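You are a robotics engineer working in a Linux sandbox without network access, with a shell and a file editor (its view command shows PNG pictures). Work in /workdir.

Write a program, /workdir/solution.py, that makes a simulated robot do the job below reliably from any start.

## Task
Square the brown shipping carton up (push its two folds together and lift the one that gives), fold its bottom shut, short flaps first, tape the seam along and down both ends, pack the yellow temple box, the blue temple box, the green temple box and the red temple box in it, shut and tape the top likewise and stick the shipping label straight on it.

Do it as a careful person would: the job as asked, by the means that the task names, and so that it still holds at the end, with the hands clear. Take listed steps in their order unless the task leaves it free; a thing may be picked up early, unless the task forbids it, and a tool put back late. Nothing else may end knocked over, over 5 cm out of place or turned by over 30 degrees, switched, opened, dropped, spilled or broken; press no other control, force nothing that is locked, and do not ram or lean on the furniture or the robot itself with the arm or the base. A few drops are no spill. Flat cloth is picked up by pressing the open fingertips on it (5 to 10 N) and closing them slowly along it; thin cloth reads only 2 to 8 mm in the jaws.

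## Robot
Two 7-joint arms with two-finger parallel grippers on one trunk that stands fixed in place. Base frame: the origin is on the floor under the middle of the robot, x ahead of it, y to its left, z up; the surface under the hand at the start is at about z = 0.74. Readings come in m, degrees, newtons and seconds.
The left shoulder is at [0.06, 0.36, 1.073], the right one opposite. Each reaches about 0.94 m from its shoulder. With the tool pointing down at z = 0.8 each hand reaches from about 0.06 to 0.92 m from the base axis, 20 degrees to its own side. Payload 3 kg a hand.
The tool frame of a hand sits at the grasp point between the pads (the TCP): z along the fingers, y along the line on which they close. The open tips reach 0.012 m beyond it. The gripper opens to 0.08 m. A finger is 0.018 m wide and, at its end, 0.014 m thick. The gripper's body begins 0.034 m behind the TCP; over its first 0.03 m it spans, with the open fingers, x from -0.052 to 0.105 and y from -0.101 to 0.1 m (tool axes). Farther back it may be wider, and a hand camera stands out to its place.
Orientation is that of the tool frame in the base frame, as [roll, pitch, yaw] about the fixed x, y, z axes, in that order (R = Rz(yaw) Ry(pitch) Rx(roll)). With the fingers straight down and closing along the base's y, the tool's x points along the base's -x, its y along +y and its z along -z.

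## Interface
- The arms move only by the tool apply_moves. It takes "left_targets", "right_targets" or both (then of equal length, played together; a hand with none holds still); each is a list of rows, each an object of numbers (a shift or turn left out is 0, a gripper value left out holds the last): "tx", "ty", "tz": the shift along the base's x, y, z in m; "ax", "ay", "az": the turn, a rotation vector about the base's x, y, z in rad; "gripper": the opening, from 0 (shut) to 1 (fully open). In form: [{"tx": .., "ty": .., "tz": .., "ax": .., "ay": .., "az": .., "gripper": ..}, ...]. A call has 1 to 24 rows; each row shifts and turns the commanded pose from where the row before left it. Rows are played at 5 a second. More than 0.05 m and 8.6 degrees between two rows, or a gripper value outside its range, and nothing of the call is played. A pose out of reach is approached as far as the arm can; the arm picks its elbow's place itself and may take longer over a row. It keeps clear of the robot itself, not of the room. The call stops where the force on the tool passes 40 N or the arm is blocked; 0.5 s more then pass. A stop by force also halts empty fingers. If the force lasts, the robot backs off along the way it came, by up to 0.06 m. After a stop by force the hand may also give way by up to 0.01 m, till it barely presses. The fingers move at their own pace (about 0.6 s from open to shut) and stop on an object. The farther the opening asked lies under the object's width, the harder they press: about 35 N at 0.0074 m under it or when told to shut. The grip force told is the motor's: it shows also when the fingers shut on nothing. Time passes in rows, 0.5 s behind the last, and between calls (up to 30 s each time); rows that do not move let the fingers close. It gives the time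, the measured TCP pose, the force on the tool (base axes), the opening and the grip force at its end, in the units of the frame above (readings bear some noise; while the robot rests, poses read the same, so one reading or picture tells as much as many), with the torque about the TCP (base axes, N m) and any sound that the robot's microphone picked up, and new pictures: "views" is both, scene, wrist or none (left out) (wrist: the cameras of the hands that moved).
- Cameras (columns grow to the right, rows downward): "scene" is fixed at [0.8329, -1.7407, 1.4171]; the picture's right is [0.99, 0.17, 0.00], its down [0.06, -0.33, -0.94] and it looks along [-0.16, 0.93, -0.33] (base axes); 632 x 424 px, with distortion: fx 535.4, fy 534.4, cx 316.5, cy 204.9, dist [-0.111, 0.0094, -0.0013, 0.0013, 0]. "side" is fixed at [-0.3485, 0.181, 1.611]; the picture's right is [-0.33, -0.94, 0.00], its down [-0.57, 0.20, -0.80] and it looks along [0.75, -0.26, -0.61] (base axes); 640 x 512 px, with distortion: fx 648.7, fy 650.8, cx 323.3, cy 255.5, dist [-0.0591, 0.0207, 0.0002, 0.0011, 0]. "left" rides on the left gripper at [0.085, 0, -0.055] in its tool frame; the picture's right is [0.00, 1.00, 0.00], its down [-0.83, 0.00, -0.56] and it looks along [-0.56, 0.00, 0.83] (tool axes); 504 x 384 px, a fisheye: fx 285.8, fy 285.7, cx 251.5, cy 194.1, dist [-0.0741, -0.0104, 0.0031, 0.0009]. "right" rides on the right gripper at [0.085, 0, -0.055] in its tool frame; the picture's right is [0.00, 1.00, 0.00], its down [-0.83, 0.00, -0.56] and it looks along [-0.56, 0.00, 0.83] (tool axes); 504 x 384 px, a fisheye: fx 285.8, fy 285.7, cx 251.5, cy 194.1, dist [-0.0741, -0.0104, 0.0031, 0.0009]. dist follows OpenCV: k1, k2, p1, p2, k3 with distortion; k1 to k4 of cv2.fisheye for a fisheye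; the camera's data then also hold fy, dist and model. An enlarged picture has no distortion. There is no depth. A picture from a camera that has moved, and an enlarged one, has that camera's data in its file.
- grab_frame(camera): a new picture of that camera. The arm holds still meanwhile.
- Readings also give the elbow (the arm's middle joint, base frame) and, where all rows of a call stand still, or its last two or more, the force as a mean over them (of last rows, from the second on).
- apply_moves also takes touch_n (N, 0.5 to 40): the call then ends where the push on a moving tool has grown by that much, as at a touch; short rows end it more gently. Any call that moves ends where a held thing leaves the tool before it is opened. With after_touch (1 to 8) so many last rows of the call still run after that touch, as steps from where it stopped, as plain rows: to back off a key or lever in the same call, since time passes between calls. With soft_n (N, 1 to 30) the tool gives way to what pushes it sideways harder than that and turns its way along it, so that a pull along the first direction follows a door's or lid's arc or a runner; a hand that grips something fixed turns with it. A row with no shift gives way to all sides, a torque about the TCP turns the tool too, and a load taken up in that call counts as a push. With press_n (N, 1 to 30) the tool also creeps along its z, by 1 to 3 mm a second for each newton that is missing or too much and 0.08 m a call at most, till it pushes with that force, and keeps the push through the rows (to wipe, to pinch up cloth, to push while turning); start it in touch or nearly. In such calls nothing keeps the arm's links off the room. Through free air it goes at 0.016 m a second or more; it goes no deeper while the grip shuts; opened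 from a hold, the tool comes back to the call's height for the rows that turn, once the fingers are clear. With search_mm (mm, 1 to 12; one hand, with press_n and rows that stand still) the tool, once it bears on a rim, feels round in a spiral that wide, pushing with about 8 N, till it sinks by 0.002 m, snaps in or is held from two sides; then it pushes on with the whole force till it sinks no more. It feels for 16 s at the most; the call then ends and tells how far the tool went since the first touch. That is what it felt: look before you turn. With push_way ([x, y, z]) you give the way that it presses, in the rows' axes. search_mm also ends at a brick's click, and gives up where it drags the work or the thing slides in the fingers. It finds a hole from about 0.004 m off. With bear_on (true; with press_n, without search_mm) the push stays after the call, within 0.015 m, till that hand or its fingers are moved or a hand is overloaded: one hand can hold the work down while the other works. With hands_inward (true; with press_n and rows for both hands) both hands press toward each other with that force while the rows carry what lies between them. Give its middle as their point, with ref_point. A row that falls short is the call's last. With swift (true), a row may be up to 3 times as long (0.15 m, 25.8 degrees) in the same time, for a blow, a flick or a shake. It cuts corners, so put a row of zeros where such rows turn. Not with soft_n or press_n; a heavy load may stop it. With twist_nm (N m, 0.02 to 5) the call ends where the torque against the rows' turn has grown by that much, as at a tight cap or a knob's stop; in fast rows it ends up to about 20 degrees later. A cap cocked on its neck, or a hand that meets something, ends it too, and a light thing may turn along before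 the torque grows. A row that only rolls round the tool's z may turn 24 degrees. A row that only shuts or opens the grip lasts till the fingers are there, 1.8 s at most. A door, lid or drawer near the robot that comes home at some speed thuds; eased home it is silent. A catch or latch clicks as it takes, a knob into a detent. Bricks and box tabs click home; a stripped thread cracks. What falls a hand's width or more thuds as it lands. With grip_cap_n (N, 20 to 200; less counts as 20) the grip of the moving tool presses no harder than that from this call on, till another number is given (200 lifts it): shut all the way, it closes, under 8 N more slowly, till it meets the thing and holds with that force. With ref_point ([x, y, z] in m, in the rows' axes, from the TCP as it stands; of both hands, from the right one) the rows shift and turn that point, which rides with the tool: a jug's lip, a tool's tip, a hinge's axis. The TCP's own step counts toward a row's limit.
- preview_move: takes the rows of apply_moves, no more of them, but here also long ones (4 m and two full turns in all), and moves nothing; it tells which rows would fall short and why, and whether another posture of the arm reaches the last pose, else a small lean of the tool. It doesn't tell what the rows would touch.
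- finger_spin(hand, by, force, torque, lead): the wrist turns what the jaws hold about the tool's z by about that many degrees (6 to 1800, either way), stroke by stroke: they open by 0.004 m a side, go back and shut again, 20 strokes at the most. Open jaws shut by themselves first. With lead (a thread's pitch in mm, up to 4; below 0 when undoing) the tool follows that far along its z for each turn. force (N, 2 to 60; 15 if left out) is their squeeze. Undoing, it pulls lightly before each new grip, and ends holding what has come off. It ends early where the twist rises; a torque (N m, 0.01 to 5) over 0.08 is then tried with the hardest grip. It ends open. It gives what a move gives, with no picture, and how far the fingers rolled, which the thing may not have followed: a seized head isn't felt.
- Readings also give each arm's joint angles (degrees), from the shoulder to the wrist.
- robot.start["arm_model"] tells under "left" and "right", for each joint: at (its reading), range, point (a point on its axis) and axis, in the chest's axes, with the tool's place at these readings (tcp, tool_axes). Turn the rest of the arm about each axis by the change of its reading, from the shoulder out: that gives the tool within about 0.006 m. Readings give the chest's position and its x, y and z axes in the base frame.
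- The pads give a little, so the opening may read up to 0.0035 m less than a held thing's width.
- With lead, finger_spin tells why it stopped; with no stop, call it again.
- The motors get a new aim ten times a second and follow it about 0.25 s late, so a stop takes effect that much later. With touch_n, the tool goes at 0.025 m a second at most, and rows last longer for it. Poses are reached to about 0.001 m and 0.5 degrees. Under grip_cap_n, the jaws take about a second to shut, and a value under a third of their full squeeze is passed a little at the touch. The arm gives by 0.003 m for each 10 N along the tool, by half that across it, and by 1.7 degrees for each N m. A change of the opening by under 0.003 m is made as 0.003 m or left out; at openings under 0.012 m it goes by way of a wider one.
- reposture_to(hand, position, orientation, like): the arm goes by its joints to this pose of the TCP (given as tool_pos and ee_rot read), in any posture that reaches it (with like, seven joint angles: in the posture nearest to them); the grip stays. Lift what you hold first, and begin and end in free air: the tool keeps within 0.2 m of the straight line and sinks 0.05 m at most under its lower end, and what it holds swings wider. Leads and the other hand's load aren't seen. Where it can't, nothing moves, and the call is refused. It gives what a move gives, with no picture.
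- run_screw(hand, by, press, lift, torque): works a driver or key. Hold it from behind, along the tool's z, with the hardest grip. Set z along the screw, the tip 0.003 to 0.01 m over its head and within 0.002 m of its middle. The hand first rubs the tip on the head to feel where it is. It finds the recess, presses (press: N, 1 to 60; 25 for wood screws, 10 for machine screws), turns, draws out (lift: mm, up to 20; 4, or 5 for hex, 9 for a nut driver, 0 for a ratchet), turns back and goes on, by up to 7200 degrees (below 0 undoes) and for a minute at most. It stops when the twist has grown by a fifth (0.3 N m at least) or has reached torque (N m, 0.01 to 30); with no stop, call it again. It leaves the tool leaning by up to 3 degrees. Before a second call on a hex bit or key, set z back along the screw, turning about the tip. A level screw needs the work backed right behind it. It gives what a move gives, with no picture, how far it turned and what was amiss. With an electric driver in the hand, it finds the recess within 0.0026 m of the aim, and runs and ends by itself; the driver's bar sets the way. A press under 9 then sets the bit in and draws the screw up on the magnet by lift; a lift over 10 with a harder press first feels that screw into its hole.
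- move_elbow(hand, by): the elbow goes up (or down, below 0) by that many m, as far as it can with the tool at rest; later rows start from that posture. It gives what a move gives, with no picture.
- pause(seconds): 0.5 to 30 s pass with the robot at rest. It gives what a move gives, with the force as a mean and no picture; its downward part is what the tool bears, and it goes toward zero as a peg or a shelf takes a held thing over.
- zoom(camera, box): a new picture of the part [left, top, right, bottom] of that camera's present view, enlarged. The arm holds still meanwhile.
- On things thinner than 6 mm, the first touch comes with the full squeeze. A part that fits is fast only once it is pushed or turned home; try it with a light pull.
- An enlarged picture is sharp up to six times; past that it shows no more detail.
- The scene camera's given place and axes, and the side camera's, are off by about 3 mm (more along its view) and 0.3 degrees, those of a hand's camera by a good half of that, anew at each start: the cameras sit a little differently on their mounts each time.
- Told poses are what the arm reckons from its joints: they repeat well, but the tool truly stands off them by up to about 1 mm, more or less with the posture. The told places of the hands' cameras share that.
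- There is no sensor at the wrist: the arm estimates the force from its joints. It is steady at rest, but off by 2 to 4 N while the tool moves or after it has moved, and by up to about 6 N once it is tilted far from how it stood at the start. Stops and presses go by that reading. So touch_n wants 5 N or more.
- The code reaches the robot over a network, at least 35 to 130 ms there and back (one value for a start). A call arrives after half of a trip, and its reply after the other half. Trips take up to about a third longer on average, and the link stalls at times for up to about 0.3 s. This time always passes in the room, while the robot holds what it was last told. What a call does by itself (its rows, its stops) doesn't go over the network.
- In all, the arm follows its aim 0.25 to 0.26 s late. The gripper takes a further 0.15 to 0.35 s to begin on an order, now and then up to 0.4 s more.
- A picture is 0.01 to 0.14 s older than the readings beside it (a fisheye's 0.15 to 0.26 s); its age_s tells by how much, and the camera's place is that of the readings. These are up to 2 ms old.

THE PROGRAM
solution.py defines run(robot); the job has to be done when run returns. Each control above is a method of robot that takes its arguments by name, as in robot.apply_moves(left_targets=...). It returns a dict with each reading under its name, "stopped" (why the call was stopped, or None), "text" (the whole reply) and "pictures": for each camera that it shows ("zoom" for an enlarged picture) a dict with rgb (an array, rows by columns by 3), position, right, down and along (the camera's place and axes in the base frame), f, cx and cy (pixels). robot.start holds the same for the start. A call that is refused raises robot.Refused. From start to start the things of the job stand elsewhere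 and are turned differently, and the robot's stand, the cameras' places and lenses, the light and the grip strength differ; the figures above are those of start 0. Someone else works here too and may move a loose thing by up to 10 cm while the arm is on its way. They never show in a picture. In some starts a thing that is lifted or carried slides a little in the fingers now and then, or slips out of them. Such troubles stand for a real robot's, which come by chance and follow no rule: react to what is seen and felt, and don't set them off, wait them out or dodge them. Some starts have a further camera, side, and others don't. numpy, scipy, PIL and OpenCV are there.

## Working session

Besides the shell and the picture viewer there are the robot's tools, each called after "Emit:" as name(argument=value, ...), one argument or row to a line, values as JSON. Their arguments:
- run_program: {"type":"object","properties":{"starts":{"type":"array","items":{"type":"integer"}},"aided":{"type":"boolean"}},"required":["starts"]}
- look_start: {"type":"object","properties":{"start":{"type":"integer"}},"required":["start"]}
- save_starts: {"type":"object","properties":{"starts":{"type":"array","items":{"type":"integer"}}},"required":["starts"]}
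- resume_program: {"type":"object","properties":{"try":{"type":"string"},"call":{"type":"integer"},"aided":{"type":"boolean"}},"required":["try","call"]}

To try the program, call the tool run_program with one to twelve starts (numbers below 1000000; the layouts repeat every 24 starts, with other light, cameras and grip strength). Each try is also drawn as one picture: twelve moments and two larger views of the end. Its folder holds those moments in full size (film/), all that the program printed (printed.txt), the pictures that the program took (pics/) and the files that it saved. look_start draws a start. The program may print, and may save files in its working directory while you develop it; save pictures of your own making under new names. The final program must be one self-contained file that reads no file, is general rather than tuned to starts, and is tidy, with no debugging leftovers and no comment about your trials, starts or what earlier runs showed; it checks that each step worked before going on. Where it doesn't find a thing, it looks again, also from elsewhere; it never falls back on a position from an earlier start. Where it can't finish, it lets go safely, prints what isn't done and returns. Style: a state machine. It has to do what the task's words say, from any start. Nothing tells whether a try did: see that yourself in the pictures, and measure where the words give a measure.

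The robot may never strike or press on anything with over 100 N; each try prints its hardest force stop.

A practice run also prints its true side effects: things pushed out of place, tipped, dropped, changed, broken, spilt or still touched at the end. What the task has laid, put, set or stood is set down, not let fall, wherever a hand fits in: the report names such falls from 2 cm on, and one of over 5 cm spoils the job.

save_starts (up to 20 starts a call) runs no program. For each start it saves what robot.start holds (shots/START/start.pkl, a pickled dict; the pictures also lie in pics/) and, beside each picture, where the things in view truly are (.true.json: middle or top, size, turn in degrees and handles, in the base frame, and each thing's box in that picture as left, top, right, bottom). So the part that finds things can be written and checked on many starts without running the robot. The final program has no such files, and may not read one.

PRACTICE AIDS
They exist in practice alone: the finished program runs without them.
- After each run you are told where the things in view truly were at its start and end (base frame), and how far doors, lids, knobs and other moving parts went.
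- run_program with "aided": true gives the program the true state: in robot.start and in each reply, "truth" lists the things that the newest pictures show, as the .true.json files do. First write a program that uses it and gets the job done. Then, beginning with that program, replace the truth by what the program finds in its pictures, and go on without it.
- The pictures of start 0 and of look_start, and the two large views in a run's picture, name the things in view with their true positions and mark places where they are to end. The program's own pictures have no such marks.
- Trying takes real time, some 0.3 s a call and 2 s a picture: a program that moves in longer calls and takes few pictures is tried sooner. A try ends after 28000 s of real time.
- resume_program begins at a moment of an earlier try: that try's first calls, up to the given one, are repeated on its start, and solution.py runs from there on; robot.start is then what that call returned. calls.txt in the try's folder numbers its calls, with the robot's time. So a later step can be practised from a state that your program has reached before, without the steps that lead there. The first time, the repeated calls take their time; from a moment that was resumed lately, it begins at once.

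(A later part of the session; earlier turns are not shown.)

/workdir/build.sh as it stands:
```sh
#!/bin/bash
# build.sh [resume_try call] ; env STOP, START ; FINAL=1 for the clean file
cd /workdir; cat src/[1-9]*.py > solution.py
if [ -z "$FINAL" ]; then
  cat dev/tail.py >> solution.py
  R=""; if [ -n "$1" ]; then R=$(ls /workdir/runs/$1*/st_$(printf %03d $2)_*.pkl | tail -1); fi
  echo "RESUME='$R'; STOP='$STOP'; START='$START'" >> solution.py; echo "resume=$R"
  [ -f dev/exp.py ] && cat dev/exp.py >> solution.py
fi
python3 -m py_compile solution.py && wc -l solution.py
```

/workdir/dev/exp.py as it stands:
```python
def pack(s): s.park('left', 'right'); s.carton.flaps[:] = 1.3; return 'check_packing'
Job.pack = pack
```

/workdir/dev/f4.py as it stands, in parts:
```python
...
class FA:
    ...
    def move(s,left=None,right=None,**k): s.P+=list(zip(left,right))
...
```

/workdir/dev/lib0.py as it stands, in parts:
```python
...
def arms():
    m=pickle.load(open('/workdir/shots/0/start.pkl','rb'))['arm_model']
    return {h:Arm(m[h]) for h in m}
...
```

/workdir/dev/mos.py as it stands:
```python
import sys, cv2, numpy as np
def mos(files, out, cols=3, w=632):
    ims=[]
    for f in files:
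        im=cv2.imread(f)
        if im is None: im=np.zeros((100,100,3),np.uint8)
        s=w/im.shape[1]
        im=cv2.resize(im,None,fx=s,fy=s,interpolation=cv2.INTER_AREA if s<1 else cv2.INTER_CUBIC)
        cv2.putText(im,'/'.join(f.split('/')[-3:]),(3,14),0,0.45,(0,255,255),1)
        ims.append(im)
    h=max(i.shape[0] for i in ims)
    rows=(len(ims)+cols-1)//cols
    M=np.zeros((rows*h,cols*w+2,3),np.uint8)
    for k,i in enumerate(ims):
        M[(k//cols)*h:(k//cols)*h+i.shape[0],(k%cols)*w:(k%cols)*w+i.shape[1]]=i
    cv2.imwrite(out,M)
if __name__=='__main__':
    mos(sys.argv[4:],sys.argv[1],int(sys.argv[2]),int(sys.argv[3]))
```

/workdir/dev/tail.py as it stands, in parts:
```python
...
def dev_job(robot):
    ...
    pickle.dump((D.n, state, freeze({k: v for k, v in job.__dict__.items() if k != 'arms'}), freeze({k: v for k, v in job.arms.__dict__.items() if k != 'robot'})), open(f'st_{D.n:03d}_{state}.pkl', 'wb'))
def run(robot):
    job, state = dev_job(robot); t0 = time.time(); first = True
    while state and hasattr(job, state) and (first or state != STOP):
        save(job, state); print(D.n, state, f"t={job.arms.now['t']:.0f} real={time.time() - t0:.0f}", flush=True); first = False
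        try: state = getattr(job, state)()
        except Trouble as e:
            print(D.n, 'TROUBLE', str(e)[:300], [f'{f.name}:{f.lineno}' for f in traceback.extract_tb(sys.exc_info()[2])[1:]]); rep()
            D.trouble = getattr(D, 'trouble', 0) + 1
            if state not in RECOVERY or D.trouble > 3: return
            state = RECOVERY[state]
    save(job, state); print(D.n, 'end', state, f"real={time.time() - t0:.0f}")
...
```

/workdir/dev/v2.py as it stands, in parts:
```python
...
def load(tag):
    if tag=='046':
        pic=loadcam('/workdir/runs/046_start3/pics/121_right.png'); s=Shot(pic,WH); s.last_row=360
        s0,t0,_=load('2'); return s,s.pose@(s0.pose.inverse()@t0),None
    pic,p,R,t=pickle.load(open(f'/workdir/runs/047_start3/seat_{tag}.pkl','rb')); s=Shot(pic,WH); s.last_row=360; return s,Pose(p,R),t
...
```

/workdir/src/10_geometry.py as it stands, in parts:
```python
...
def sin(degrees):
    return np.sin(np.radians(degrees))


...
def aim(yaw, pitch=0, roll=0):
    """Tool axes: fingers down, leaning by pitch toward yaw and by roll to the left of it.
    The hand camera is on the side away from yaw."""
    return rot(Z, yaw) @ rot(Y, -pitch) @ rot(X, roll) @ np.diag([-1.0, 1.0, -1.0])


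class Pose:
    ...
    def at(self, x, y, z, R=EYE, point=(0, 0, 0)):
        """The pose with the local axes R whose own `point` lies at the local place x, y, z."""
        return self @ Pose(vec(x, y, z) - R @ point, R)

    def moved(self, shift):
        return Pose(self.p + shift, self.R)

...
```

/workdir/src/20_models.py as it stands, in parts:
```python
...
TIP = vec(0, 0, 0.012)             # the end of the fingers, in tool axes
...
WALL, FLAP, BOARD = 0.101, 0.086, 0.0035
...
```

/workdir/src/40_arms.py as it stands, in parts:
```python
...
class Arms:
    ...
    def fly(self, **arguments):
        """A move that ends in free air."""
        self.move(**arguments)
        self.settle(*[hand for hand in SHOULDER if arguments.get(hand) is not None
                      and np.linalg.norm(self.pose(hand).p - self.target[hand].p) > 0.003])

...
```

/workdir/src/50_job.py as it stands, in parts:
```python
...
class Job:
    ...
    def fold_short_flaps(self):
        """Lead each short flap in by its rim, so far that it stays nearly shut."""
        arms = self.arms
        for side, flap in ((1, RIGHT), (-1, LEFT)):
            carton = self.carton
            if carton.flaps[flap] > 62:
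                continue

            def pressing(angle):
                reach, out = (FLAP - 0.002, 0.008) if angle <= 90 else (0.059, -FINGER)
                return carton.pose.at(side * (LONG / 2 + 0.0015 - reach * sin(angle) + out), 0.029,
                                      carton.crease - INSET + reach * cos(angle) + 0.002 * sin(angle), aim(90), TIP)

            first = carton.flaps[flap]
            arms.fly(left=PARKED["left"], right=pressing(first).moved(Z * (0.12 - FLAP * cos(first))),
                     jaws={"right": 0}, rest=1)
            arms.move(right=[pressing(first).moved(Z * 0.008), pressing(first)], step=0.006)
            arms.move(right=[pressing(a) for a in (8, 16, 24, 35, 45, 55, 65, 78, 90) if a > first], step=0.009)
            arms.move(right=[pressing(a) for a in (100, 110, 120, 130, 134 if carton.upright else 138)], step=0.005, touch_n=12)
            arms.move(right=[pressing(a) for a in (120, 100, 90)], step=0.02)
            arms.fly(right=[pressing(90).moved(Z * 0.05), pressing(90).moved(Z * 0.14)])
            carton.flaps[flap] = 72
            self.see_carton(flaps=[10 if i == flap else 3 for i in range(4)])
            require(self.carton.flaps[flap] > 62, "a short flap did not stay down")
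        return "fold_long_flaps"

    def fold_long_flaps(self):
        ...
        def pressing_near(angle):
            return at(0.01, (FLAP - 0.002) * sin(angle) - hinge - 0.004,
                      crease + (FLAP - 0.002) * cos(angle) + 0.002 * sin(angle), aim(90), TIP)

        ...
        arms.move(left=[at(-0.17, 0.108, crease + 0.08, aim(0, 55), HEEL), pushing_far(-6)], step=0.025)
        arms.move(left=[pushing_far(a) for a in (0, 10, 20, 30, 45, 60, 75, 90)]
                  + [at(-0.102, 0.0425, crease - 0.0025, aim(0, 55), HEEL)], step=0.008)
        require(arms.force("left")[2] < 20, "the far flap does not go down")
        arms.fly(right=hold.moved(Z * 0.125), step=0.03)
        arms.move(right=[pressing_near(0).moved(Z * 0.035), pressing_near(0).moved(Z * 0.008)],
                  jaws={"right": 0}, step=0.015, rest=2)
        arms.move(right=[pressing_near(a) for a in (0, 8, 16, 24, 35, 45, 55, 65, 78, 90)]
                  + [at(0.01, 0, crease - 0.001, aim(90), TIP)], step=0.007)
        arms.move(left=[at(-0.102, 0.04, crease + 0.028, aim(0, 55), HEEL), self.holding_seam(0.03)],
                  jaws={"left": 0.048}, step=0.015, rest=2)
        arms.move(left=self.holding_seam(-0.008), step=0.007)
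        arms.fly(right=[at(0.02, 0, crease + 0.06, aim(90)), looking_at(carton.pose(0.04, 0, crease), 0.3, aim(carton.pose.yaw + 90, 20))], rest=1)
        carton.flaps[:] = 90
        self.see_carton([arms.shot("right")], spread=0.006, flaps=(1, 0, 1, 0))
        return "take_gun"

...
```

```bash
cd /workdir; python3 - <<'EOF'
p='src/50_job.py'; s=open(p).read()
s=s.replace('''            arms.move(right=[pressing(a) for a in (120, 100, 90)], step=0.02)
            arms.fly(right=[pressing(90).moved(Z * 0.05), pressing(90).moved(Z * 0.14)])
''','''            arms.move(right=arms.target["right"].moved(Z * 0.07), step=0.015)
            arms.fly(right=pressing(90).moved(Z * 0.14))
''')
s=s.replace("return at(0.01, (FLAP - 0.002) * sin(angle)","return at(0.03, (FLAP - 0.002) * sin(angle)")
s=s.replace("[at(0.01, 0, crease - 0.001, aim(90), TIP)]","[at(0.03, 0, crease - 0.001, aim(90), TIP)]")
s=s.replace("arms.fly(right=[at(0.02, 0, crease + 0.06, aim(90))","arms.fly(right=[at(0.04, 0, crease + 0.06, aim(90))")
open(p,'w').write(s)
p='dev/tail.py'; s=open(p).read()
s=s.replace('''def run(robot):
    job, state = dev_job(robot); t0''','''QUIET = False; _print = print
def print(*a, **k):
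    line = ' '.join(map(str, a)); open('out.txt', 'a').write(line + '\\n')
    if not QUIET or 'TROUBLE' in line or ' end ' in line: _print(line[:260] if QUIET else line, flush=True)
def run(robot):
    job, state = dev_job(robot); t0''')
open(p,'w').write(s)
p='build.sh'; s=open(p).read()
s=s.replace("START='$START'\"","START='$START'; QUIET=bool('$Q')\"")
open(p,'w').write(s)
EOF
rm dev/exp.py
Q=1 STOP=label_carton ./build.sh
```

```text
resume=
1615 solution.py
```

Emit:
run_program(
  starts=[5,7,9],
  aided=true,
)

```text
start 5: the program ran to its end; ended at 161 s after 68 calls; force stops 1, the hardest at 43 N; side effects: ship carton left bottom is still touched; ship carton front bottom is still touched; picture: runs/064_start5/film.png
truly, at the start (base frame, m): brown shipping carton middle [0.602, -0.241, 0.742], turned -36.0 degrees; yellow temple box middle [0.492, -0.093, 0.757], turned 49.0 degrees; brown shipping carton inside top [0.576, -0.277, 0.828], turned -36.0 degrees; blue temple box middle [0.384, -0.05, 0.757], turned 55.0 degrees; green temple box middle [0.571, 0.023, 0.757], turned -160.0 degrees; red temple box middle [0.501, 0.105, 0.757], turned -163.0 degrees; shipping label middle [0.656, 0.141, 0.815], turned -48.0 degrees; label feeder middle [0.676, 0.158, 0.777], turned -48.0 degrees; brown shipping carton left bottom flap middle [0.521, -0.294, 0.749], turned to 0.0 degrees (shut 90.0, open 0.0); brown shipping carton front bottom flap middle [0.547, -0.317, 0.742], turned to 0.0 degrees (shut 90.0, open 0.0); brown shipping carton left wall middle [0.573, -0.221, 0.749], turned to 2.0 degrees (shut 90.0, open 0.0); brown shipping carton left top flap middle [0.626, -0.148, 0.749], turned to 0.0 degrees (shut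 90.0, open 0.0); brown shipping carton back bottom flap middle [0.685, -0.416, 0.752], turned to 0.0 degrees (shut 90.0, open 0.0); brown shipping carton front top flap middle [0.656, -0.165, 0.742], turned to 0.0 degrees (shut 90.0, open 0.0); brown shipping carton back wall middle [0.74, -0.34, 0.752], turned to 178.0 degrees (shut 90.0, open 0.0); brown shipping carton right bottom flap middle [0.716, -0.433, 0.745], turned to -0.0 degrees (shut 90.0, open 0.0)
truly, at the end (base frame, m): brown shipping carton middle [0.573, -0.249, 0.876], turned -61.0 degrees; yellow temple box middle [0.492, -0.093, 0.757], turned 49.0 degrees; brown shipping carton inside top [0.649, -0.207, 0.92], turned -61.0 degrees; blue temple box middle [0.384, -0.05, 0.757], turned 55.0 degrees; green temple box middle [0.571, 0.023, 0.757], turned -160.0 degrees; red temple box middle [0.501, 0.105, 0.757], turned -163.0 degrees; shipping label middle [0.656, 0.141, 0.815], turned -48.0 degrees; brown shipping carton left bottom flap middle [0.611, -0.141, 0.925], turned to 86.6 degrees (shut 90.0, open 0.0); brown shipping carton left wall middle [0.591, -0.103, 0.876], turned to 88.6 degrees (shut 90.0, open 0.0); brown shipping carton front bottom flap middle [0.578, -0.247, 0.969], turned to 7.5 degrees (shut 90.0, open 0.0); brown shipping carton right bottom flap middle [0.69, -0.28, 0.939], turned to 67.5 degrees (shut 90.0, open 0.0); brown shipping carton back bottom flap middle [0.727, -0.169, 0.969], turned to -0.8 degrees (shut 90.0, open 0.0); brown shipping carton left top flap middle [0.591, -0.103, 0.786], turned to 0.2 degrees (shut 90.0, open 0.0); brown shipping carton back wall middle [0.727, -0.169, 0.876], turned to 91.4 degrees (shut 90.0, open 0.0); brown shipping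 carton right wall middle [0.709, -0.316, 0.876], turned to 88.6 degrees (shut 90.0, open 0.0); brown shipping carton front top flap middle [0.568, -0.252, 0.782], turned to -7.3 degrees (shut 90.0, open 0.0)
truly, parts that move: brown shipping carton left bottom flap turns from 90 (shut) to 0 (open) degrees: 0 at the start, -0.2 to 129.4 on the way, 86.6 at the end; brown shipping carton front bottom flap turns from 90 (shut) to 0 (open) degrees: 0 at the start, -1.5 to 7.9 on the way, 7.5 at the end; brown shipping carton left wall turns from 90 (shut) to 0 (open) degrees: 2 at the start, 2 to 118.1 on the way, 88.6 at the end; brown shipping carton left top flap turns from 90 (shut) to 0 (open) degrees: 0 at the start, -1.4 to 0.2 on the way, 0.2 at the end; brown shipping carton back bottom flap turns from 90 (shut) to 0 (open) degrees: 0 at the start, -23.3 to 0 on the way, -0.8 at the end; brown shipping carton front top flap turns from 90 (shut) to 0 (open) degrees: 0 at the start, -7.3 to 1.5 on the way, -7.3 at the end; brown shipping carton back wall turns from 90 (shut) to 0 (open) degrees: 178 at the start, 61.9 to 178 on the way, 91.4 at the end; brown shipping carton right bottom flap turns from 90 (shut) to 0 (open) degrees: -0 at the start, -0.4 to 131.2 on the way, 67.5 at the end
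68 TROUBLE stopped in row 15 (right hand): the force on the tool passed its limit at 43 N (the readings are from after the stop); the commanded pose is now the measured one ['fold_long_flaps:943', 'move:621']

start 7: the program ran to its end; ended at 273 s after 125 calls; force stops 0; side effects: ship carton back is still touched; ship carton back bottom is still touched; ship gun is still touched; picture: runs/064_start7/film.png
truly, at the start (base frame, m): brown shipping carton middle [0.645, -0.168, 0.742], turned -45.0 degrees; yellow temple box middle [0.457, -0.094, 0.757], turned 47.0 degrees; brown shipping carton inside top [0.613, -0.2, 0.828], turned -45.0 degrees; blue temple box middle [0.4, -0.018, 0.757], turned -88.0 degrees; green temple box middle [0.564, 0.012, 0.757], turned 46.0 degrees; red temple box middle [0.507, 0.068, 0.757], turned 43.0 degrees; shipping label middle [0.634, 0.139, 0.815], turned -45.0 degrees; label feeder middle [0.653, 0.158, 0.777], turned -45.0 degrees; brown shipping carton left bottom flap middle [0.556, -0.207, 0.749], turned to 0.0 degrees (shut 90.0, open 0.0); brown shipping carton front bottom flap middle [0.578, -0.235, 0.742], turned to 0.0 degrees (shut 90.0, open 0.0); brown shipping carton left wall middle [0.62, -0.144, 0.749], turned to 2.0 degrees (shut 90.0, open 0.0); brown shipping carton back bottom flap middle [0.699, -0.355, 0.752], turned to 0.0 degrees (shut 90.0, open 0.0); brown shipping carton right bottom flap middle [0.726, -0.377, 0.745], turned to -0.0 degrees (shut 90.0, open 0.0); brown shipping carton left top flap middle [0.684, -0.08, 0.749], turned to 0.0 degrees (shut 90.0, open 0.0); brown shipping carton back wall middle [0.765, -0.289, 0.752], turned to 178.0 degrees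 (shut 90.0, open 0.0); brown shipping carton front top flap middle [0.711, -0.102, 0.742], turned to 0.0 degrees (shut 90.0, open 0.0)
truly, at the end (base frame, m): brown shipping carton middle [0.555, -0.272, 0.877], turned -53.0 degrees; yellow temple box middle [0.457, -0.094, 0.757], turned 47.0 degrees; brown shipping carton inside top [0.624, -0.219, 0.921], turned -53.0 degrees; blue temple box middle [0.4, -0.018, 0.757], turned -88.0 degrees; green temple box middle [0.564, 0.012, 0.757], turned 46.0 degrees; red temple box middle [0.507, 0.068, 0.757], turned 43.0 degrees; shipping label middle [0.634, 0.139, 0.815], turned -45.0 degrees; red tape gun middle [0.462, 0.004, 0.988], turned -55.0 degrees; brown shipping carton back bottom flap middle [0.662, -0.197, 0.927], turned to 90.2 degrees (shut 90.0, open 0.0); brown shipping carton left bottom flap middle [0.577, -0.16, 0.923], turned to 90.0 degrees (shut 90.0, open 0.0); brown shipping carton back wall middle [0.697, -0.171, 0.876], turned to 92.0 degrees (shut 90.0, open 0.0); brown shipping carton left wall middle [0.552, -0.124, 0.876], turned to 88.0 degrees (shut 90.0, open 0.0); brown shipping carton front bottom flap middle [0.589, -0.245, 0.927], turned to 90.2 degrees (shut 90.0, open 0.0); brown shipping carton right bottom flap middle [0.675, -0.283, 0.923], turned to 90.0 degrees (shut 90.0, open 0.0); brown shipping carton back top flap middle [0.695, -0.172, 0.783], turned to 1.9 degrees (shut 90.0, open 0.0); brown shipping carton left top flap middle [0.551, -0.124, 0.786], turned to -1.1 degrees (shut 90.0, open 0.0)
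truly, parts that move: brown shipping carton left bottom flap turns from 90 (shut) to 0 (open) degrees: 0 at the start, -0.3 to 131.3 on the way, 90 at the end; brown shipping carton front bottom flap turns from 90 (shut) to 0 (open) degrees: 0 at the start, -1.4 to 90.3 on the way, 90.2 at the end; brown shipping carton left wall turns from 90 (shut) to 0 (open) degrees: 2 at the start, 2 to 119.8 on the way, 88 at the end; brown shipping carton back bottom flap turns from 90 (shut) to 0 (open) degrees: 0 at the start, -12.9 to 90.4 on the way, 90.2 at the end; brown shipping carton right bottom flap turns from 90 (shut) to 0 (open) degrees: -0 at the start, -0.2 to 130.4 on the way, 90 at the end; brown shipping carton left top flap turns from 90 (shut) to 0 (open) degrees: 0 at the start, -1.3 to 0 on the way, -1.1 at the end; brown shipping carton back wall turns from 90 (shut) to 0 (open) degrees: 178 at the start, 60.2 to 178 on the way, 92 at the end; brown shipping carton front top flap turns from 90 (shut) to 0 (open) degrees: 0 at the start, -1.4 to 1.2 on the way, 0.7 at the end
125 TROUBLE the tape gun sits badly in the jaws ['tape_left_end:1137', 'lt:1590', 'lay_tape:1083', 'sh:1577', 'see_gun_in_hand:1029', 'require:674']

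start 9: the program ran to its end; ended at 276 s after 125 calls; force stops 0; side effects: ship gun is still touched; picture: runs/064_start9/film.png
truly, at the start (base frame, m): brown shipping carton middle [0.652, -0.176, 0.742], turned -59.0 degrees; yellow temple box middle [0.427, -0.143, 0.757], turned 56.0 degrees; brown shipping carton inside top [0.614, -0.199, 0.828], turned -59.0 degrees; blue temple box middle [0.361, -0.09, 0.757], turned -128.0 degrees; green temple box middle [0.522, -0.03, 0.757], turned -157.0 degrees; red temple box middle [0.455, 0.035, 0.757], turned 58.0 degrees; shipping label middle [0.575, 0.122, 0.815], turned -57.0 degrees; label feeder middle [0.597, 0.136, 0.777], turned -57.0 degrees; brown shipping carton back bottom flap middle [0.66, -0.37, 0.752], turned to 0.0 degrees (shut 90.0, open 0.0); brown shipping carton right bottom flap middle [0.681, -0.398, 0.745], turned to -0.0 degrees (shut 90.0, open 0.0); brown shipping carton front bottom flap middle [0.572, -0.225, 0.742], turned to 0.0 degrees (shut 90.0, open 0.0); brown shipping carton left bottom flap middle [0.557, -0.193, 0.749], turned to 0.0 degrees (shut 90.0, open 0.0); brown shipping carton back wall middle [0.74, -0.322, 0.752], turned to 178.0 degrees (shut 90.0, open 0.0); brown shipping carton left wall middle [0.634, -0.146, 0.749], turned to 2.0 degrees (shut 90.0, open 0.0); brown shipping carton left top flap middle [0.711, -0.1, 0.749], turned to 0.0 degrees (shut 90.0, open 0.0); brown shipping carton back top flap middle [0.82, -0.273, 0.752], turned to 0.0 degrees (shut 90.0, open 0.0)
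truly, at the end (base frame, m): brown shipping carton middle [0.511, -0.306, 0.876], turned -56.0 degrees; yellow temple box middle [0.427, -0.143, 0.757], turned 56.0 degrees; brown shipping carton inside top [0.583, -0.257, 0.921], turned -56.0 degrees; blue temple box middle [0.361, -0.09, 0.757], turned -128.0 degrees; green temple box middle [0.522, -0.03, 0.757], turned -157.0 degrees; red temple box middle [0.455, 0.035, 0.757], turned 58.0 degrees; shipping label middle [0.575, 0.122, 0.815], turned -57.0 degrees; red tape gun middle [0.445, -0.052, 1.014], turned -55.0 degrees; brown shipping carton left wall middle [0.516, -0.159, 0.876], turned to 88.1 degrees (shut 90.0, open 0.0); brown shipping carton left bottom flap middle [0.539, -0.195, 0.923], turned to 90.0 degrees (shut 90.0, open 0.0); brown shipping carton left top flap middle [0.515, -0.158, 0.787], turned to -1.0 degrees (shut 90.0, open 0.0); brown shipping carton front bottom flap middle [0.547, -0.282, 0.927], turned to 90.3 degrees (shut 90.0, open 0.0); brown shipping carton back bottom flap middle [0.622, -0.237, 0.927], turned to 90.3 degrees (shut 90.0, open 0.0); label feeder middle [0.597, 0.136, 0.777], turned -57.0 degrees; brown shipping carton back wall middle [0.658, -0.213, 0.876], turned to 91.9 degrees (shut 90.0, open 0.0); brown shipping carton front top flap middle [0.512, -0.306, 0.783], turned to 0.9 degrees (shut 90.0, open 0.0)
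truly, parts that move: brown shipping carton back bottom flap turns from 90 (shut) to 0 (open) degrees: 0 at the start, -12.4 to 90.3 on the way, 90.3 at the end; brown shipping carton right bottom flap turns from 90 (shut) to 0 (open) degrees: -0 at the start, -1.5 to 129.3 on the way, 90 at the end; brown shipping carton front bottom flap turns from 90 (shut) to 0 (open) degrees: 0 at the start, -1.5 to 90.3 on the way, 90.3 at the end; brown shipping carton left bottom flap turns from 90 (shut) to 0 (open) degrees: 0 at the start, -1.1 to 129.6 on the way, 90 at the end; brown shipping carton back wall turns from 90 (shut) to 0 (open) degrees: 178 at the start, 62.9 to 178 on the way, 91.9 at the end; brown shipping carton left wall turns from 90 (shut) to 0 (open) degrees: 2 at the start, 2 to 117.1 on the way, 88.1 at the end; brown shipping carton left top flap turns from 90 (shut) to 0 (open) degrees: 0 at the start, -1.9 to 0 on the way, -1 at the end; brown shipping carton back top flap turns from 90 (shut) to 0 (open) degrees: 0 at the start, -0.9 to 5.6 on the way, 5.3 at the end
125 TROUBLE the tape gun sits badly in the jaws ['tape_left_end:1131', 'sh:1577', 'see_gun_in_hand:1029', 'require:674']
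```

```bash
cd /workdir/runs; for s in 5 7 9; do echo == $s; cut -c1-150 064_start$s/out.txt | tail -n +5; done
```

```text
== 5
19 stand_up t=36 real=45
  31 see d[-7 43] y-35.9 sh17 fl[-2 -1 -3 3] s0.87 err[-1 -2] -0.1 Kb-6 Lw18 
31 square t=60 real=73
  42 see d[2 -2] y-58.4 sh87 fl[-1 1 -3 1] s0.70 err[-2 -2] -0.6 Kb-6 Lw87 
42 fold_short_flaps t=91 real=116
  51 see d[25 -10] y-57.1 sh87 fl[-1 69 -6 1] s0.77 err[-2 -1] -0.9 Kb-9 Lw87 Rb68 
  60 see d[-26 6] y-56.3 sh86 fl[-3 69 -6 68] s0.77 err[-0 -1] 0.3 Kb-9 Lb67 Lw87 Rb68 
60 fold_long_flaps t=137 real=157
68 TROUBLE stopped in row 15 (right hand): the force on the tool passed its limit at 43 N (the readings are from after the stop); the commanded pose i
  68  Fb8 Ft-7 Lb87 Lw89 Rb68  l[-107 43 200] F[-1 -1 1] w0 e1 r[33 -36 284] F[2 -2 6] w0 e0
== 7
18 stand_up t=34 real=41
  30 see d[1 -1] y-45.1 sh24 fl[-1 -1 1 1] s0.86 err[2 -3] 0.1 Lw25 
30 square t=58 real=67
  41 see d[-0 2] y-59.6 sh87 fl[0 0 2 1] s0.76 err[1 -1] -0.4 Lw88 
41 fold_short_flaps t=87 real=107
  50 see d[26 -6] y-58.0 sh87 fl[-0 67 1 2] s0.78 err[1 -0] 0.0 Lw88 Rb67 
  59 see d[-27 7] y-56.2 sh87 fl[-2 67 0 68] s0.78 err[2 -0] 0.2 Lb67 Lw87 Rb67 
59 fold_long_flaps t=128 real=148
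  72 see d[-0 1] y-54.2 sh87 fl[90 90 90 90] s0.81 err[1 -1] 0.2 Kb90 Kt4 Fb90 Lb90 Lw88 Rb90 
72 take_gun t=160 real=180
  74 gun y54 moved[0 -2 0] slack-67 s0.74 
  80 gun y26 moved[-24 20 0] slack13 s0.67 
  86 inhand d[1 0 -2] piv0.9 s0.53 w22.0 grip25 err h[2 -0 -1] c[2 -2 -2]
86 bring_gun t=188 real=213
90 tape_right_end t=198 real=228
  92 inhand d[2 -0 0] piv1.6 s0.61 w22.0 grip25 err h[3 2 2] c[3 1 -1]
  93-95 lay 126 depth1.0 lag[30 2 -28] w22.0 q[-67 75 71 85 17 46 -36] Fl[-1 -0 18] rips2 
  97-100 lay 75 depth1.3 lag[-19 -5 22] w22.0 q[-82 54 87 121 10 15 -47] Fl[-0 -0 18] rips2 
100 tape_seam t=220 real=262
  101 inhand d[2 -0 0] piv2.1 s0.65 w22.0 grip25 err h[3 2 3] c[3 -1 -1]
  102-104 lay 50 depth2.4 lag[-17 -13 29] w22.3 q[-85 48 93 132 7 3 -48] Fl[-0 -0 18] rips1 
  108-109 lay 30 depth2.4 lag[-15 -4 33] w22.3 q[-84 67 92 128 -83 15 20] Fl[0 -0 17] rips1 
  109-110 lay -10 depth2.4 lag[-17 -6 39] w22.3 q[-85 60 94 131 -99 12 38] Fl[-0 -1 17] rips2 
  113-114 lay -60 depth2.4 lag[8 -16 46] w22.0 q[-84 59 100 136 -113 20 52] Fl[-0 1 0] rips2 
  114-116 lay -114 depth1.1 lag[30 -9 33] w22.0 q[-81 57 107 141 -121 30 62] Fl[1 1 -1] rips3 
116 tape_left_end t=253 real=307
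  118 inhand d[1 0 -0] piv3.3 s0.56 w22.0 grip25 err h[2 1 3] c[1 -0 -2]
  125 inhand d[1 0 -0] piv3.3 s0.25 w24.5 grip25 err h[-4 7 -1] c[-3 -7 0]
  121-125 lay -192 depth3.1 lag[15 -18 -4] w24.5 q[-56 -16 117 143 -119 58 80] Fl[3 2 15] rips1 SNAP
125 TROUBLE the tape gun sits badly in the jaws ['tape_left_end:1137', 'lt:1590', 'lay_tape:1083', 'sh:1577', 'see_gun_in_hand:1029', 'require:674']
  125  Kb90 Kt2 Fb90 Lb90 Lw88 Rb90  l[-56 79 204] F[3 2 15] w0 e9 r[-322 -5 243] F[-0 3 -9] w24 e2
== 9
19 stand_up t=36 real=46
  31 see d[1 -6] y-59.2 sh26 fl[-1 1 1 3] s0.85 err[4 -1] 0.2 Lw27 
31 square t=61 real=75
  43 see d[-2 1] y-59.9 sh88 fl[0 -0 2 2] s0.77 err[2 1] -0.1 Lw88 
43 fold_short_flaps t=91 real=117
  52 see d[25 -8] y-58.9 sh87 fl[1 72 0 2] s0.78 err[4 1] 0.9 Lw87 Rb66 
  61 see d[-28 5] y-57.4 sh87 fl[-0 72 -0 71] s0.77 err[4 2] 0.4 Lb66 Lw88 Rb66 
61 fold_long_flaps t=134 real=155
  74 see d[1 1] y-55.4 sh87 fl[90 90 90 90] s0.73 err[3 3] -0.6 Kb90 Kt5 Fb90 Ft-2 Lb90 Lw88 Rb90 
74 take_gun t=164 real=187
  76 gun y54 moved[4 2 0] slack-40 s0.80 
  82 gun y29 moved[-18 19 0] slack35 s0.68 
  88 inhand d[1 0 -0] piv0.1 s0.51 w22.1 grip24 err h[-1 -0 -0] c[-2 -1 -1]
88 bring_gun t=192 real=223
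92 tape_right_end t=204 real=241
  94 inhand d[2 0 2] piv-0.3 s0.59 w22.1 grip24 err h[-0 -0 3] c[-1 -1 1]
  95-96 lay 126 depth0.0 lag[28 -1 -17] w22.1 q[-75 69 68 91 22 51 -40] Fl[-1 -3 19] rips2 
  98-101 lay 75 depth4.5 lag[-24 8 20] w22.1 q[-93 49 91 127 20 20 -55] Fl[0 -2 18] rips2 
101 tape_seam t=227 real=276
  102 inhand d[1 0 3] piv-0.0 s0.58 w22.1 grip24 err h[-0 1 4] c[-1 -2 2]
  103-105 lay 50 depth6.1 lag[-27 18 28] w22.3 q[-99 45 101 138 18 7 -57] Fl[1 -2 18] rips1 
  110-111 lay 30 depth6.1 lag[-30 16 30] w22.3 q[-95 70 96 136 -79 19 15] Fl[0 -2 19] rips1 
  111-112 lay -10 depth6.1 lag[-27 28 37] w22.3 q[-96 63 99 140 -94 16 32] Fl[1 -2 19] rips2 
  118 inhand d[2 -0 2] piv0.1 s0.61 w21.9 grip24 err h[0 0 2] c[-1 -1 1]
  115-122 lay -60 depth3.7 lag[9 34 35] w21.9 q[-96 61 105 144 -108 21 48] Fl[0 -1 -1] rips5 SNAP
  122-123 lay -114 depth3.7 lag[12 35 37] w22.1 q[-92 59 114 150 -116 31 59] Fl[0 -1 -0] rips3 
123 tape_left_end t=272 real=343
  125 inhand d[2 -0 2] piv0.1 s0.35 w21.9 grip24 err h[-0 0 1] c[-1 -1 1]
125 TROUBLE the tape gun sits badly in the jaws ['tape_left_end:1131', 'sh:1577', 'see_gun_in_hand:1029', 'require:674']
  125  Kb90 Fb90 Lb90 Lw88 Rb90  l[-177 79 479] F[1 0 0] w0 e0 r[-295 -3 263] F[1 2 -9] w22 e4
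```

```bash
cd /workdir/runs; sed -n '44,50p;117,125p' 064_start7/log.txt | cut -c1-190; echo; sed -n '112,125p' 064_start9/log.txt | cut -c1-190; head -5 064_start5/out.txt;  head -5 064_start7/out.txt; python3 ../dev/mos.py /tmp/m.png 3 420 064_start9/fit_125* 064_start7/fit_125* 064_start7/fit_118*; ls 064_start7/pics | tail -4;  ls 064_start7/film
```

```text
44 apply_moves t=98.5 r[672 -245 938] F[-1 1 -0] w0.0 q[-20 25 34 109 -18 50 -8]  
45 apply_moves t=101.9 r[683 -265 893] F[-4 1 1] w0.0 q[-20 31 31 108 -21 46 -8]  
46 apply_moves t=103.4 r[683 -266 962] F[-2 1 -4] w0.0 q[-21 24 33 107 -16 54 -12]  
47 apply_moves t=104.6 r[671 -246 1077] F[-4 -1 -2] w0.0 q[-24 16 38 101 -10 67 -13]  
48 apply_moves t=107.3 l[466 -62 1216] F[1 1 -0] w34.1 q[24 -11 21 117 5 48 -2] r[552 -272 1239] F[-1 -2 -4] w0.0 q[-27 -17 32 110 11 80 -33]  
49 grab_frame t=None   
50 grab_frame t=None   
117 apply_moves t=256.4 r[449 16 1004] F[1 2 -8] w22.0 q[-55 -7 112 146 -124 61 76]  
118 grab_frame t=None   
119 apply_moves t=260.5 l[656 -127 951] F[1 0 1] w0.0 q[34 42 0 78 35 54 -159]  
120 apply_moves t=261.9 l[656 -126 944] F[0 2 15] w0.0 q[34 43 1 78 35 53 -160]  
121 apply_moves t=265.4 r[434 36 984] F[-2 8 -0] w22.3 q[-56 -16 116 144 -120 59 80]  
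122 apply_moves t=266.1 r[434 35 984] F[-3 9 -0] w22.3 q[-56 -16 116 144 -120 59 80]  
123 apply_moves t=270.1 r[435 35 919] F[-1 8 0] w30.7 q[-63 -32 125 141 -118 56 92]  
124 apply_moves t=272.6 r[432 39 983] F[2 2 -9] w24.5 q[-56 -16 117 143 -119 58 80] rip, snap 
125 grab_frame t=None   

112 apply_moves t=245.8 r[592 -278 1127] F[2 -0 3] w22.3 q[-96 63 99 140 -94 16 32] rip, rip 
113 apply_moves t=246.9 l[516 -153 973] F[1 -1 0] w48.1 q[67 24 -14 109 114 7 -111]  
114 apply_moves t=250.8 l[548 -65 1218] F[1 -1 -1] w0.0 q[52 10 -21 91 34 74 -151]  
115 reposture_to t=252.2 l[548 -66 1219] F[0 -1 -1] w0.0 q[37 9 -4 91 30 73 -149] rip 
116 apply_moves t=256.2 r[556 -224 1130] F[3 -1 10] w21.9 q[-96 61 105 145 -108 20 48] rip 
117 apply_moves t=258.7 r[593 -278 1135] F[1 2 -8] w21.9 q[-97 63 100 140 -91 17 29] rip 
118 grab_frame t=None   
119 apply_moves t=261.6 r[594 -278 1128] F[1 2 -6] w21.9 q[-96 63 99 140 -93 16 31]  
120 apply_moves t=262.5 r[594 -278 1128] F[2 1 2] w21.9 q[-96 63 99 140 -93 16 31] snap, rip 
121 apply_moves t=263.4 r[594 -278 1128] F[2 1 4] w21.9 q[-96 63 99 140 -93 16 31]  
122 apply_moves t=267.4 r[557 -223 1130] F[3 -1 5] w21.9 q[-96 61 105 144 -108 21 48] rip, rip 
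123 apply_moves t=271.9 r[513 -159 1131] F[3 -1 5] w22.1 q[-92 59 114 150 -116 31 59] rip, rip, rip 
124 apply_moves t=275.5 r[414 -16 1003] F[2 0 -9] w21.9 q[-70 4 131 154 -121 73 71]  
125 grab_frame t=None   
0 survey t=0 real=0
3 open_tube t=2 real=9
  6 lying d[-1 -4] sh2 s0.99 err[-4 3] -0.2 Lw2 
  19 lying d[3 2] sh22 s0.92 err[-3 1] -0.2 Lw22 
19 stand_up t=36 real=45
0 survey t=0 real=0
3 open_tube t=2 real=9
  6 lying d[2 -2] sh2 s0.99 err[-2 2] -0.1 Lw2 
  18 lying d[-4 0] sh21 s0.96 err[-0 0] 0.2 Lw21 
18 stand_up t=34 real=41
148_right.json
148_right.png
156_right.json
156_right.png
00_0s.png
01_24s.png
02_46s.png
03_67s.png
04_87s.png
05_105s.png
06_119s.png
07_143s.png
08_170s.png
09_203s.png
10_243s.png
11_273s.png
```

View /workdir/runs/064_start7/film.png

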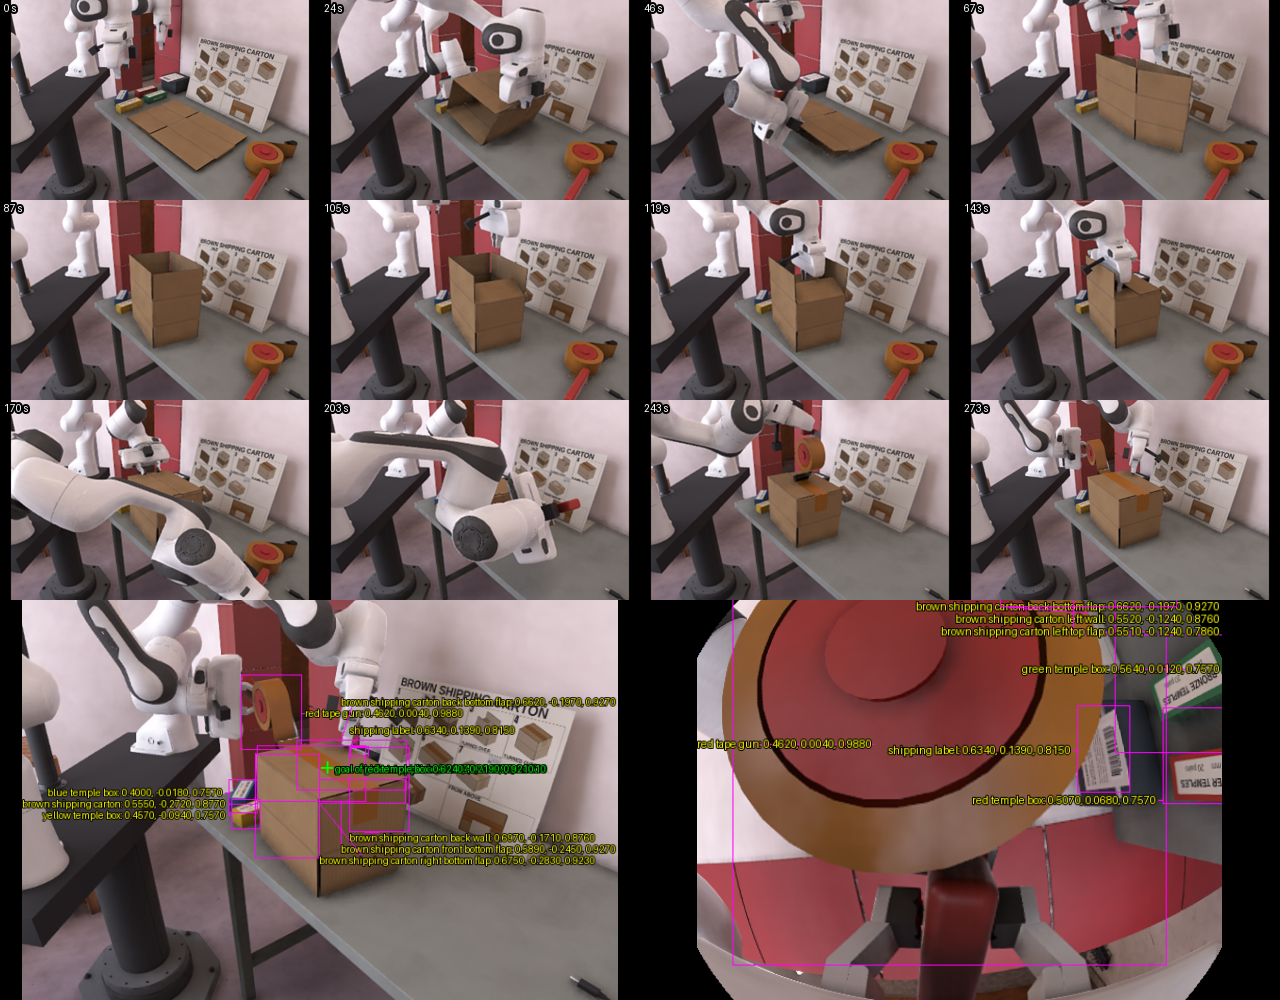

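```bash
cd /workdir; python3 - <<'EOF'
import pickle,numpy as np
np.set_printoptions(precision=4,suppress=True)
for s,f,end in((7,'st_116_tape_left_end',[0.555,-0.272]),(9,'st_123_tape_left_end',[0.511,-0.306])):
    n,st,d,ad=pickle.load(open(f'runs/064_start{s}/{f}.pkl','rb'))
    P=d['carton'][2]['pose'][2]; print(s,P['p'],(np.array(end+[0.74])-P['p'])@P['R'])
EOF
sed -n '1,200p' dev/lib0.py | grep -n "def " | head -30; ls dev; ls runs/064_start9/pics | grep png | tr '\n' ' '
```

```text
7 [ 0.6249 -0.2196  0.74  ] [ 0.0016 -0.0873  0.    ]
9 [ 0.5839 -0.2569  0.74  ] [-0.001  -0.0879  0.    ]
6:def unit(v): v=np.asarray(v,float); return v/np.linalg.norm(v)
7:def rot(axis,deg): return Rot.from_rotvec(unit(axis)*np.radians(deg)).as_matrix()
9:def tool(z,y=None,x=None):
16:def down(yaw): return rot(Z,yaw)@np.diag([-1.,1,-1])
18:def look_pose(target,dist,R):
22:    def __init__(s,robot):
26:    def note(s,r):
31:    def pose(s,h):
33:    def force(s,h): return A(s.last[h+'_ft_force'])
34:    def joints(s,h): return A(s.last[h+'_joint angles'])
35:    def sync(s):
37:    def show(s,tag=''):
43:    def go(s,left=None,right=None,step=0.04,ang=8.0,grip=None,n=None,hold=0,**kw):
84:    def grip(s,h,v,**kw):
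86:    def repo(s,h,p,R,like=None):
90:    def pic(s,c):
92:    def zoom(s,c,box):
95:def project(cam,P):
109:def rays(cam,uv):
124:def onplane(cam,uv,z):
127:def loadcam(png):
132:def ortho(cam,o,ex,ey,w,h,res):
138:def zoom_at(b,c,cam,P,half):
145:    def __init__(s,m,chest=(0,0,1.073)):
151:    def fk(s,q):
159:    def ik(s,p,R,q0,margin=4,it=80,pull=None):
177:def arms():
180:def grid(im,res,stepmm,x0=0,y0=0):
190:    def __init__(s,o,yaw): s.o=A(o); s.yaw=yaw; s.R=rot(Z,yaw); s.u,s.v=s.R[:,0],s.R[:,1]
191:    def __call__(s,u,v,z): return s.o+s.R@A(u,v,z)
__pycache__
col.py
f1.py
f2.py
f3.py
f4.py
f5.py
g1.py
g10.py
g2.py
g3.py
g4.py
g5.py
g6.py
g7.py
g8.py
g9.py
k1.py
k2.py
k3.py
k4.py
kin.py
l1.py
last.sh
lay.pkl
lay.py
lib0.py
m.png
mock.py
mos.py
ov1.py
ov2.py
p1.py
plan.py
q1.py
t1.py
t2.py
tab.py
tab2.py
tab3.py
tab4.py
tail.py
top.py
v1.py
v2.py
vb.py
vs.py
vt.py
w1.py
x.txt
000_left.png 000_right.png 000_scene.png 000_side.png 002_right.png 003_left.png 006_left.png 007_right.png 022_left.png 023_right.png 038_left.png 039_right.png 054_left.png 055_right.png 066_left.png 067_right.png 078_left.png 079_right.png 095_right.png 098_right.png 105_right.png 107_right.png 112_right.png 119_right.png 129_right.png 147_right.png 155_right.png 
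```

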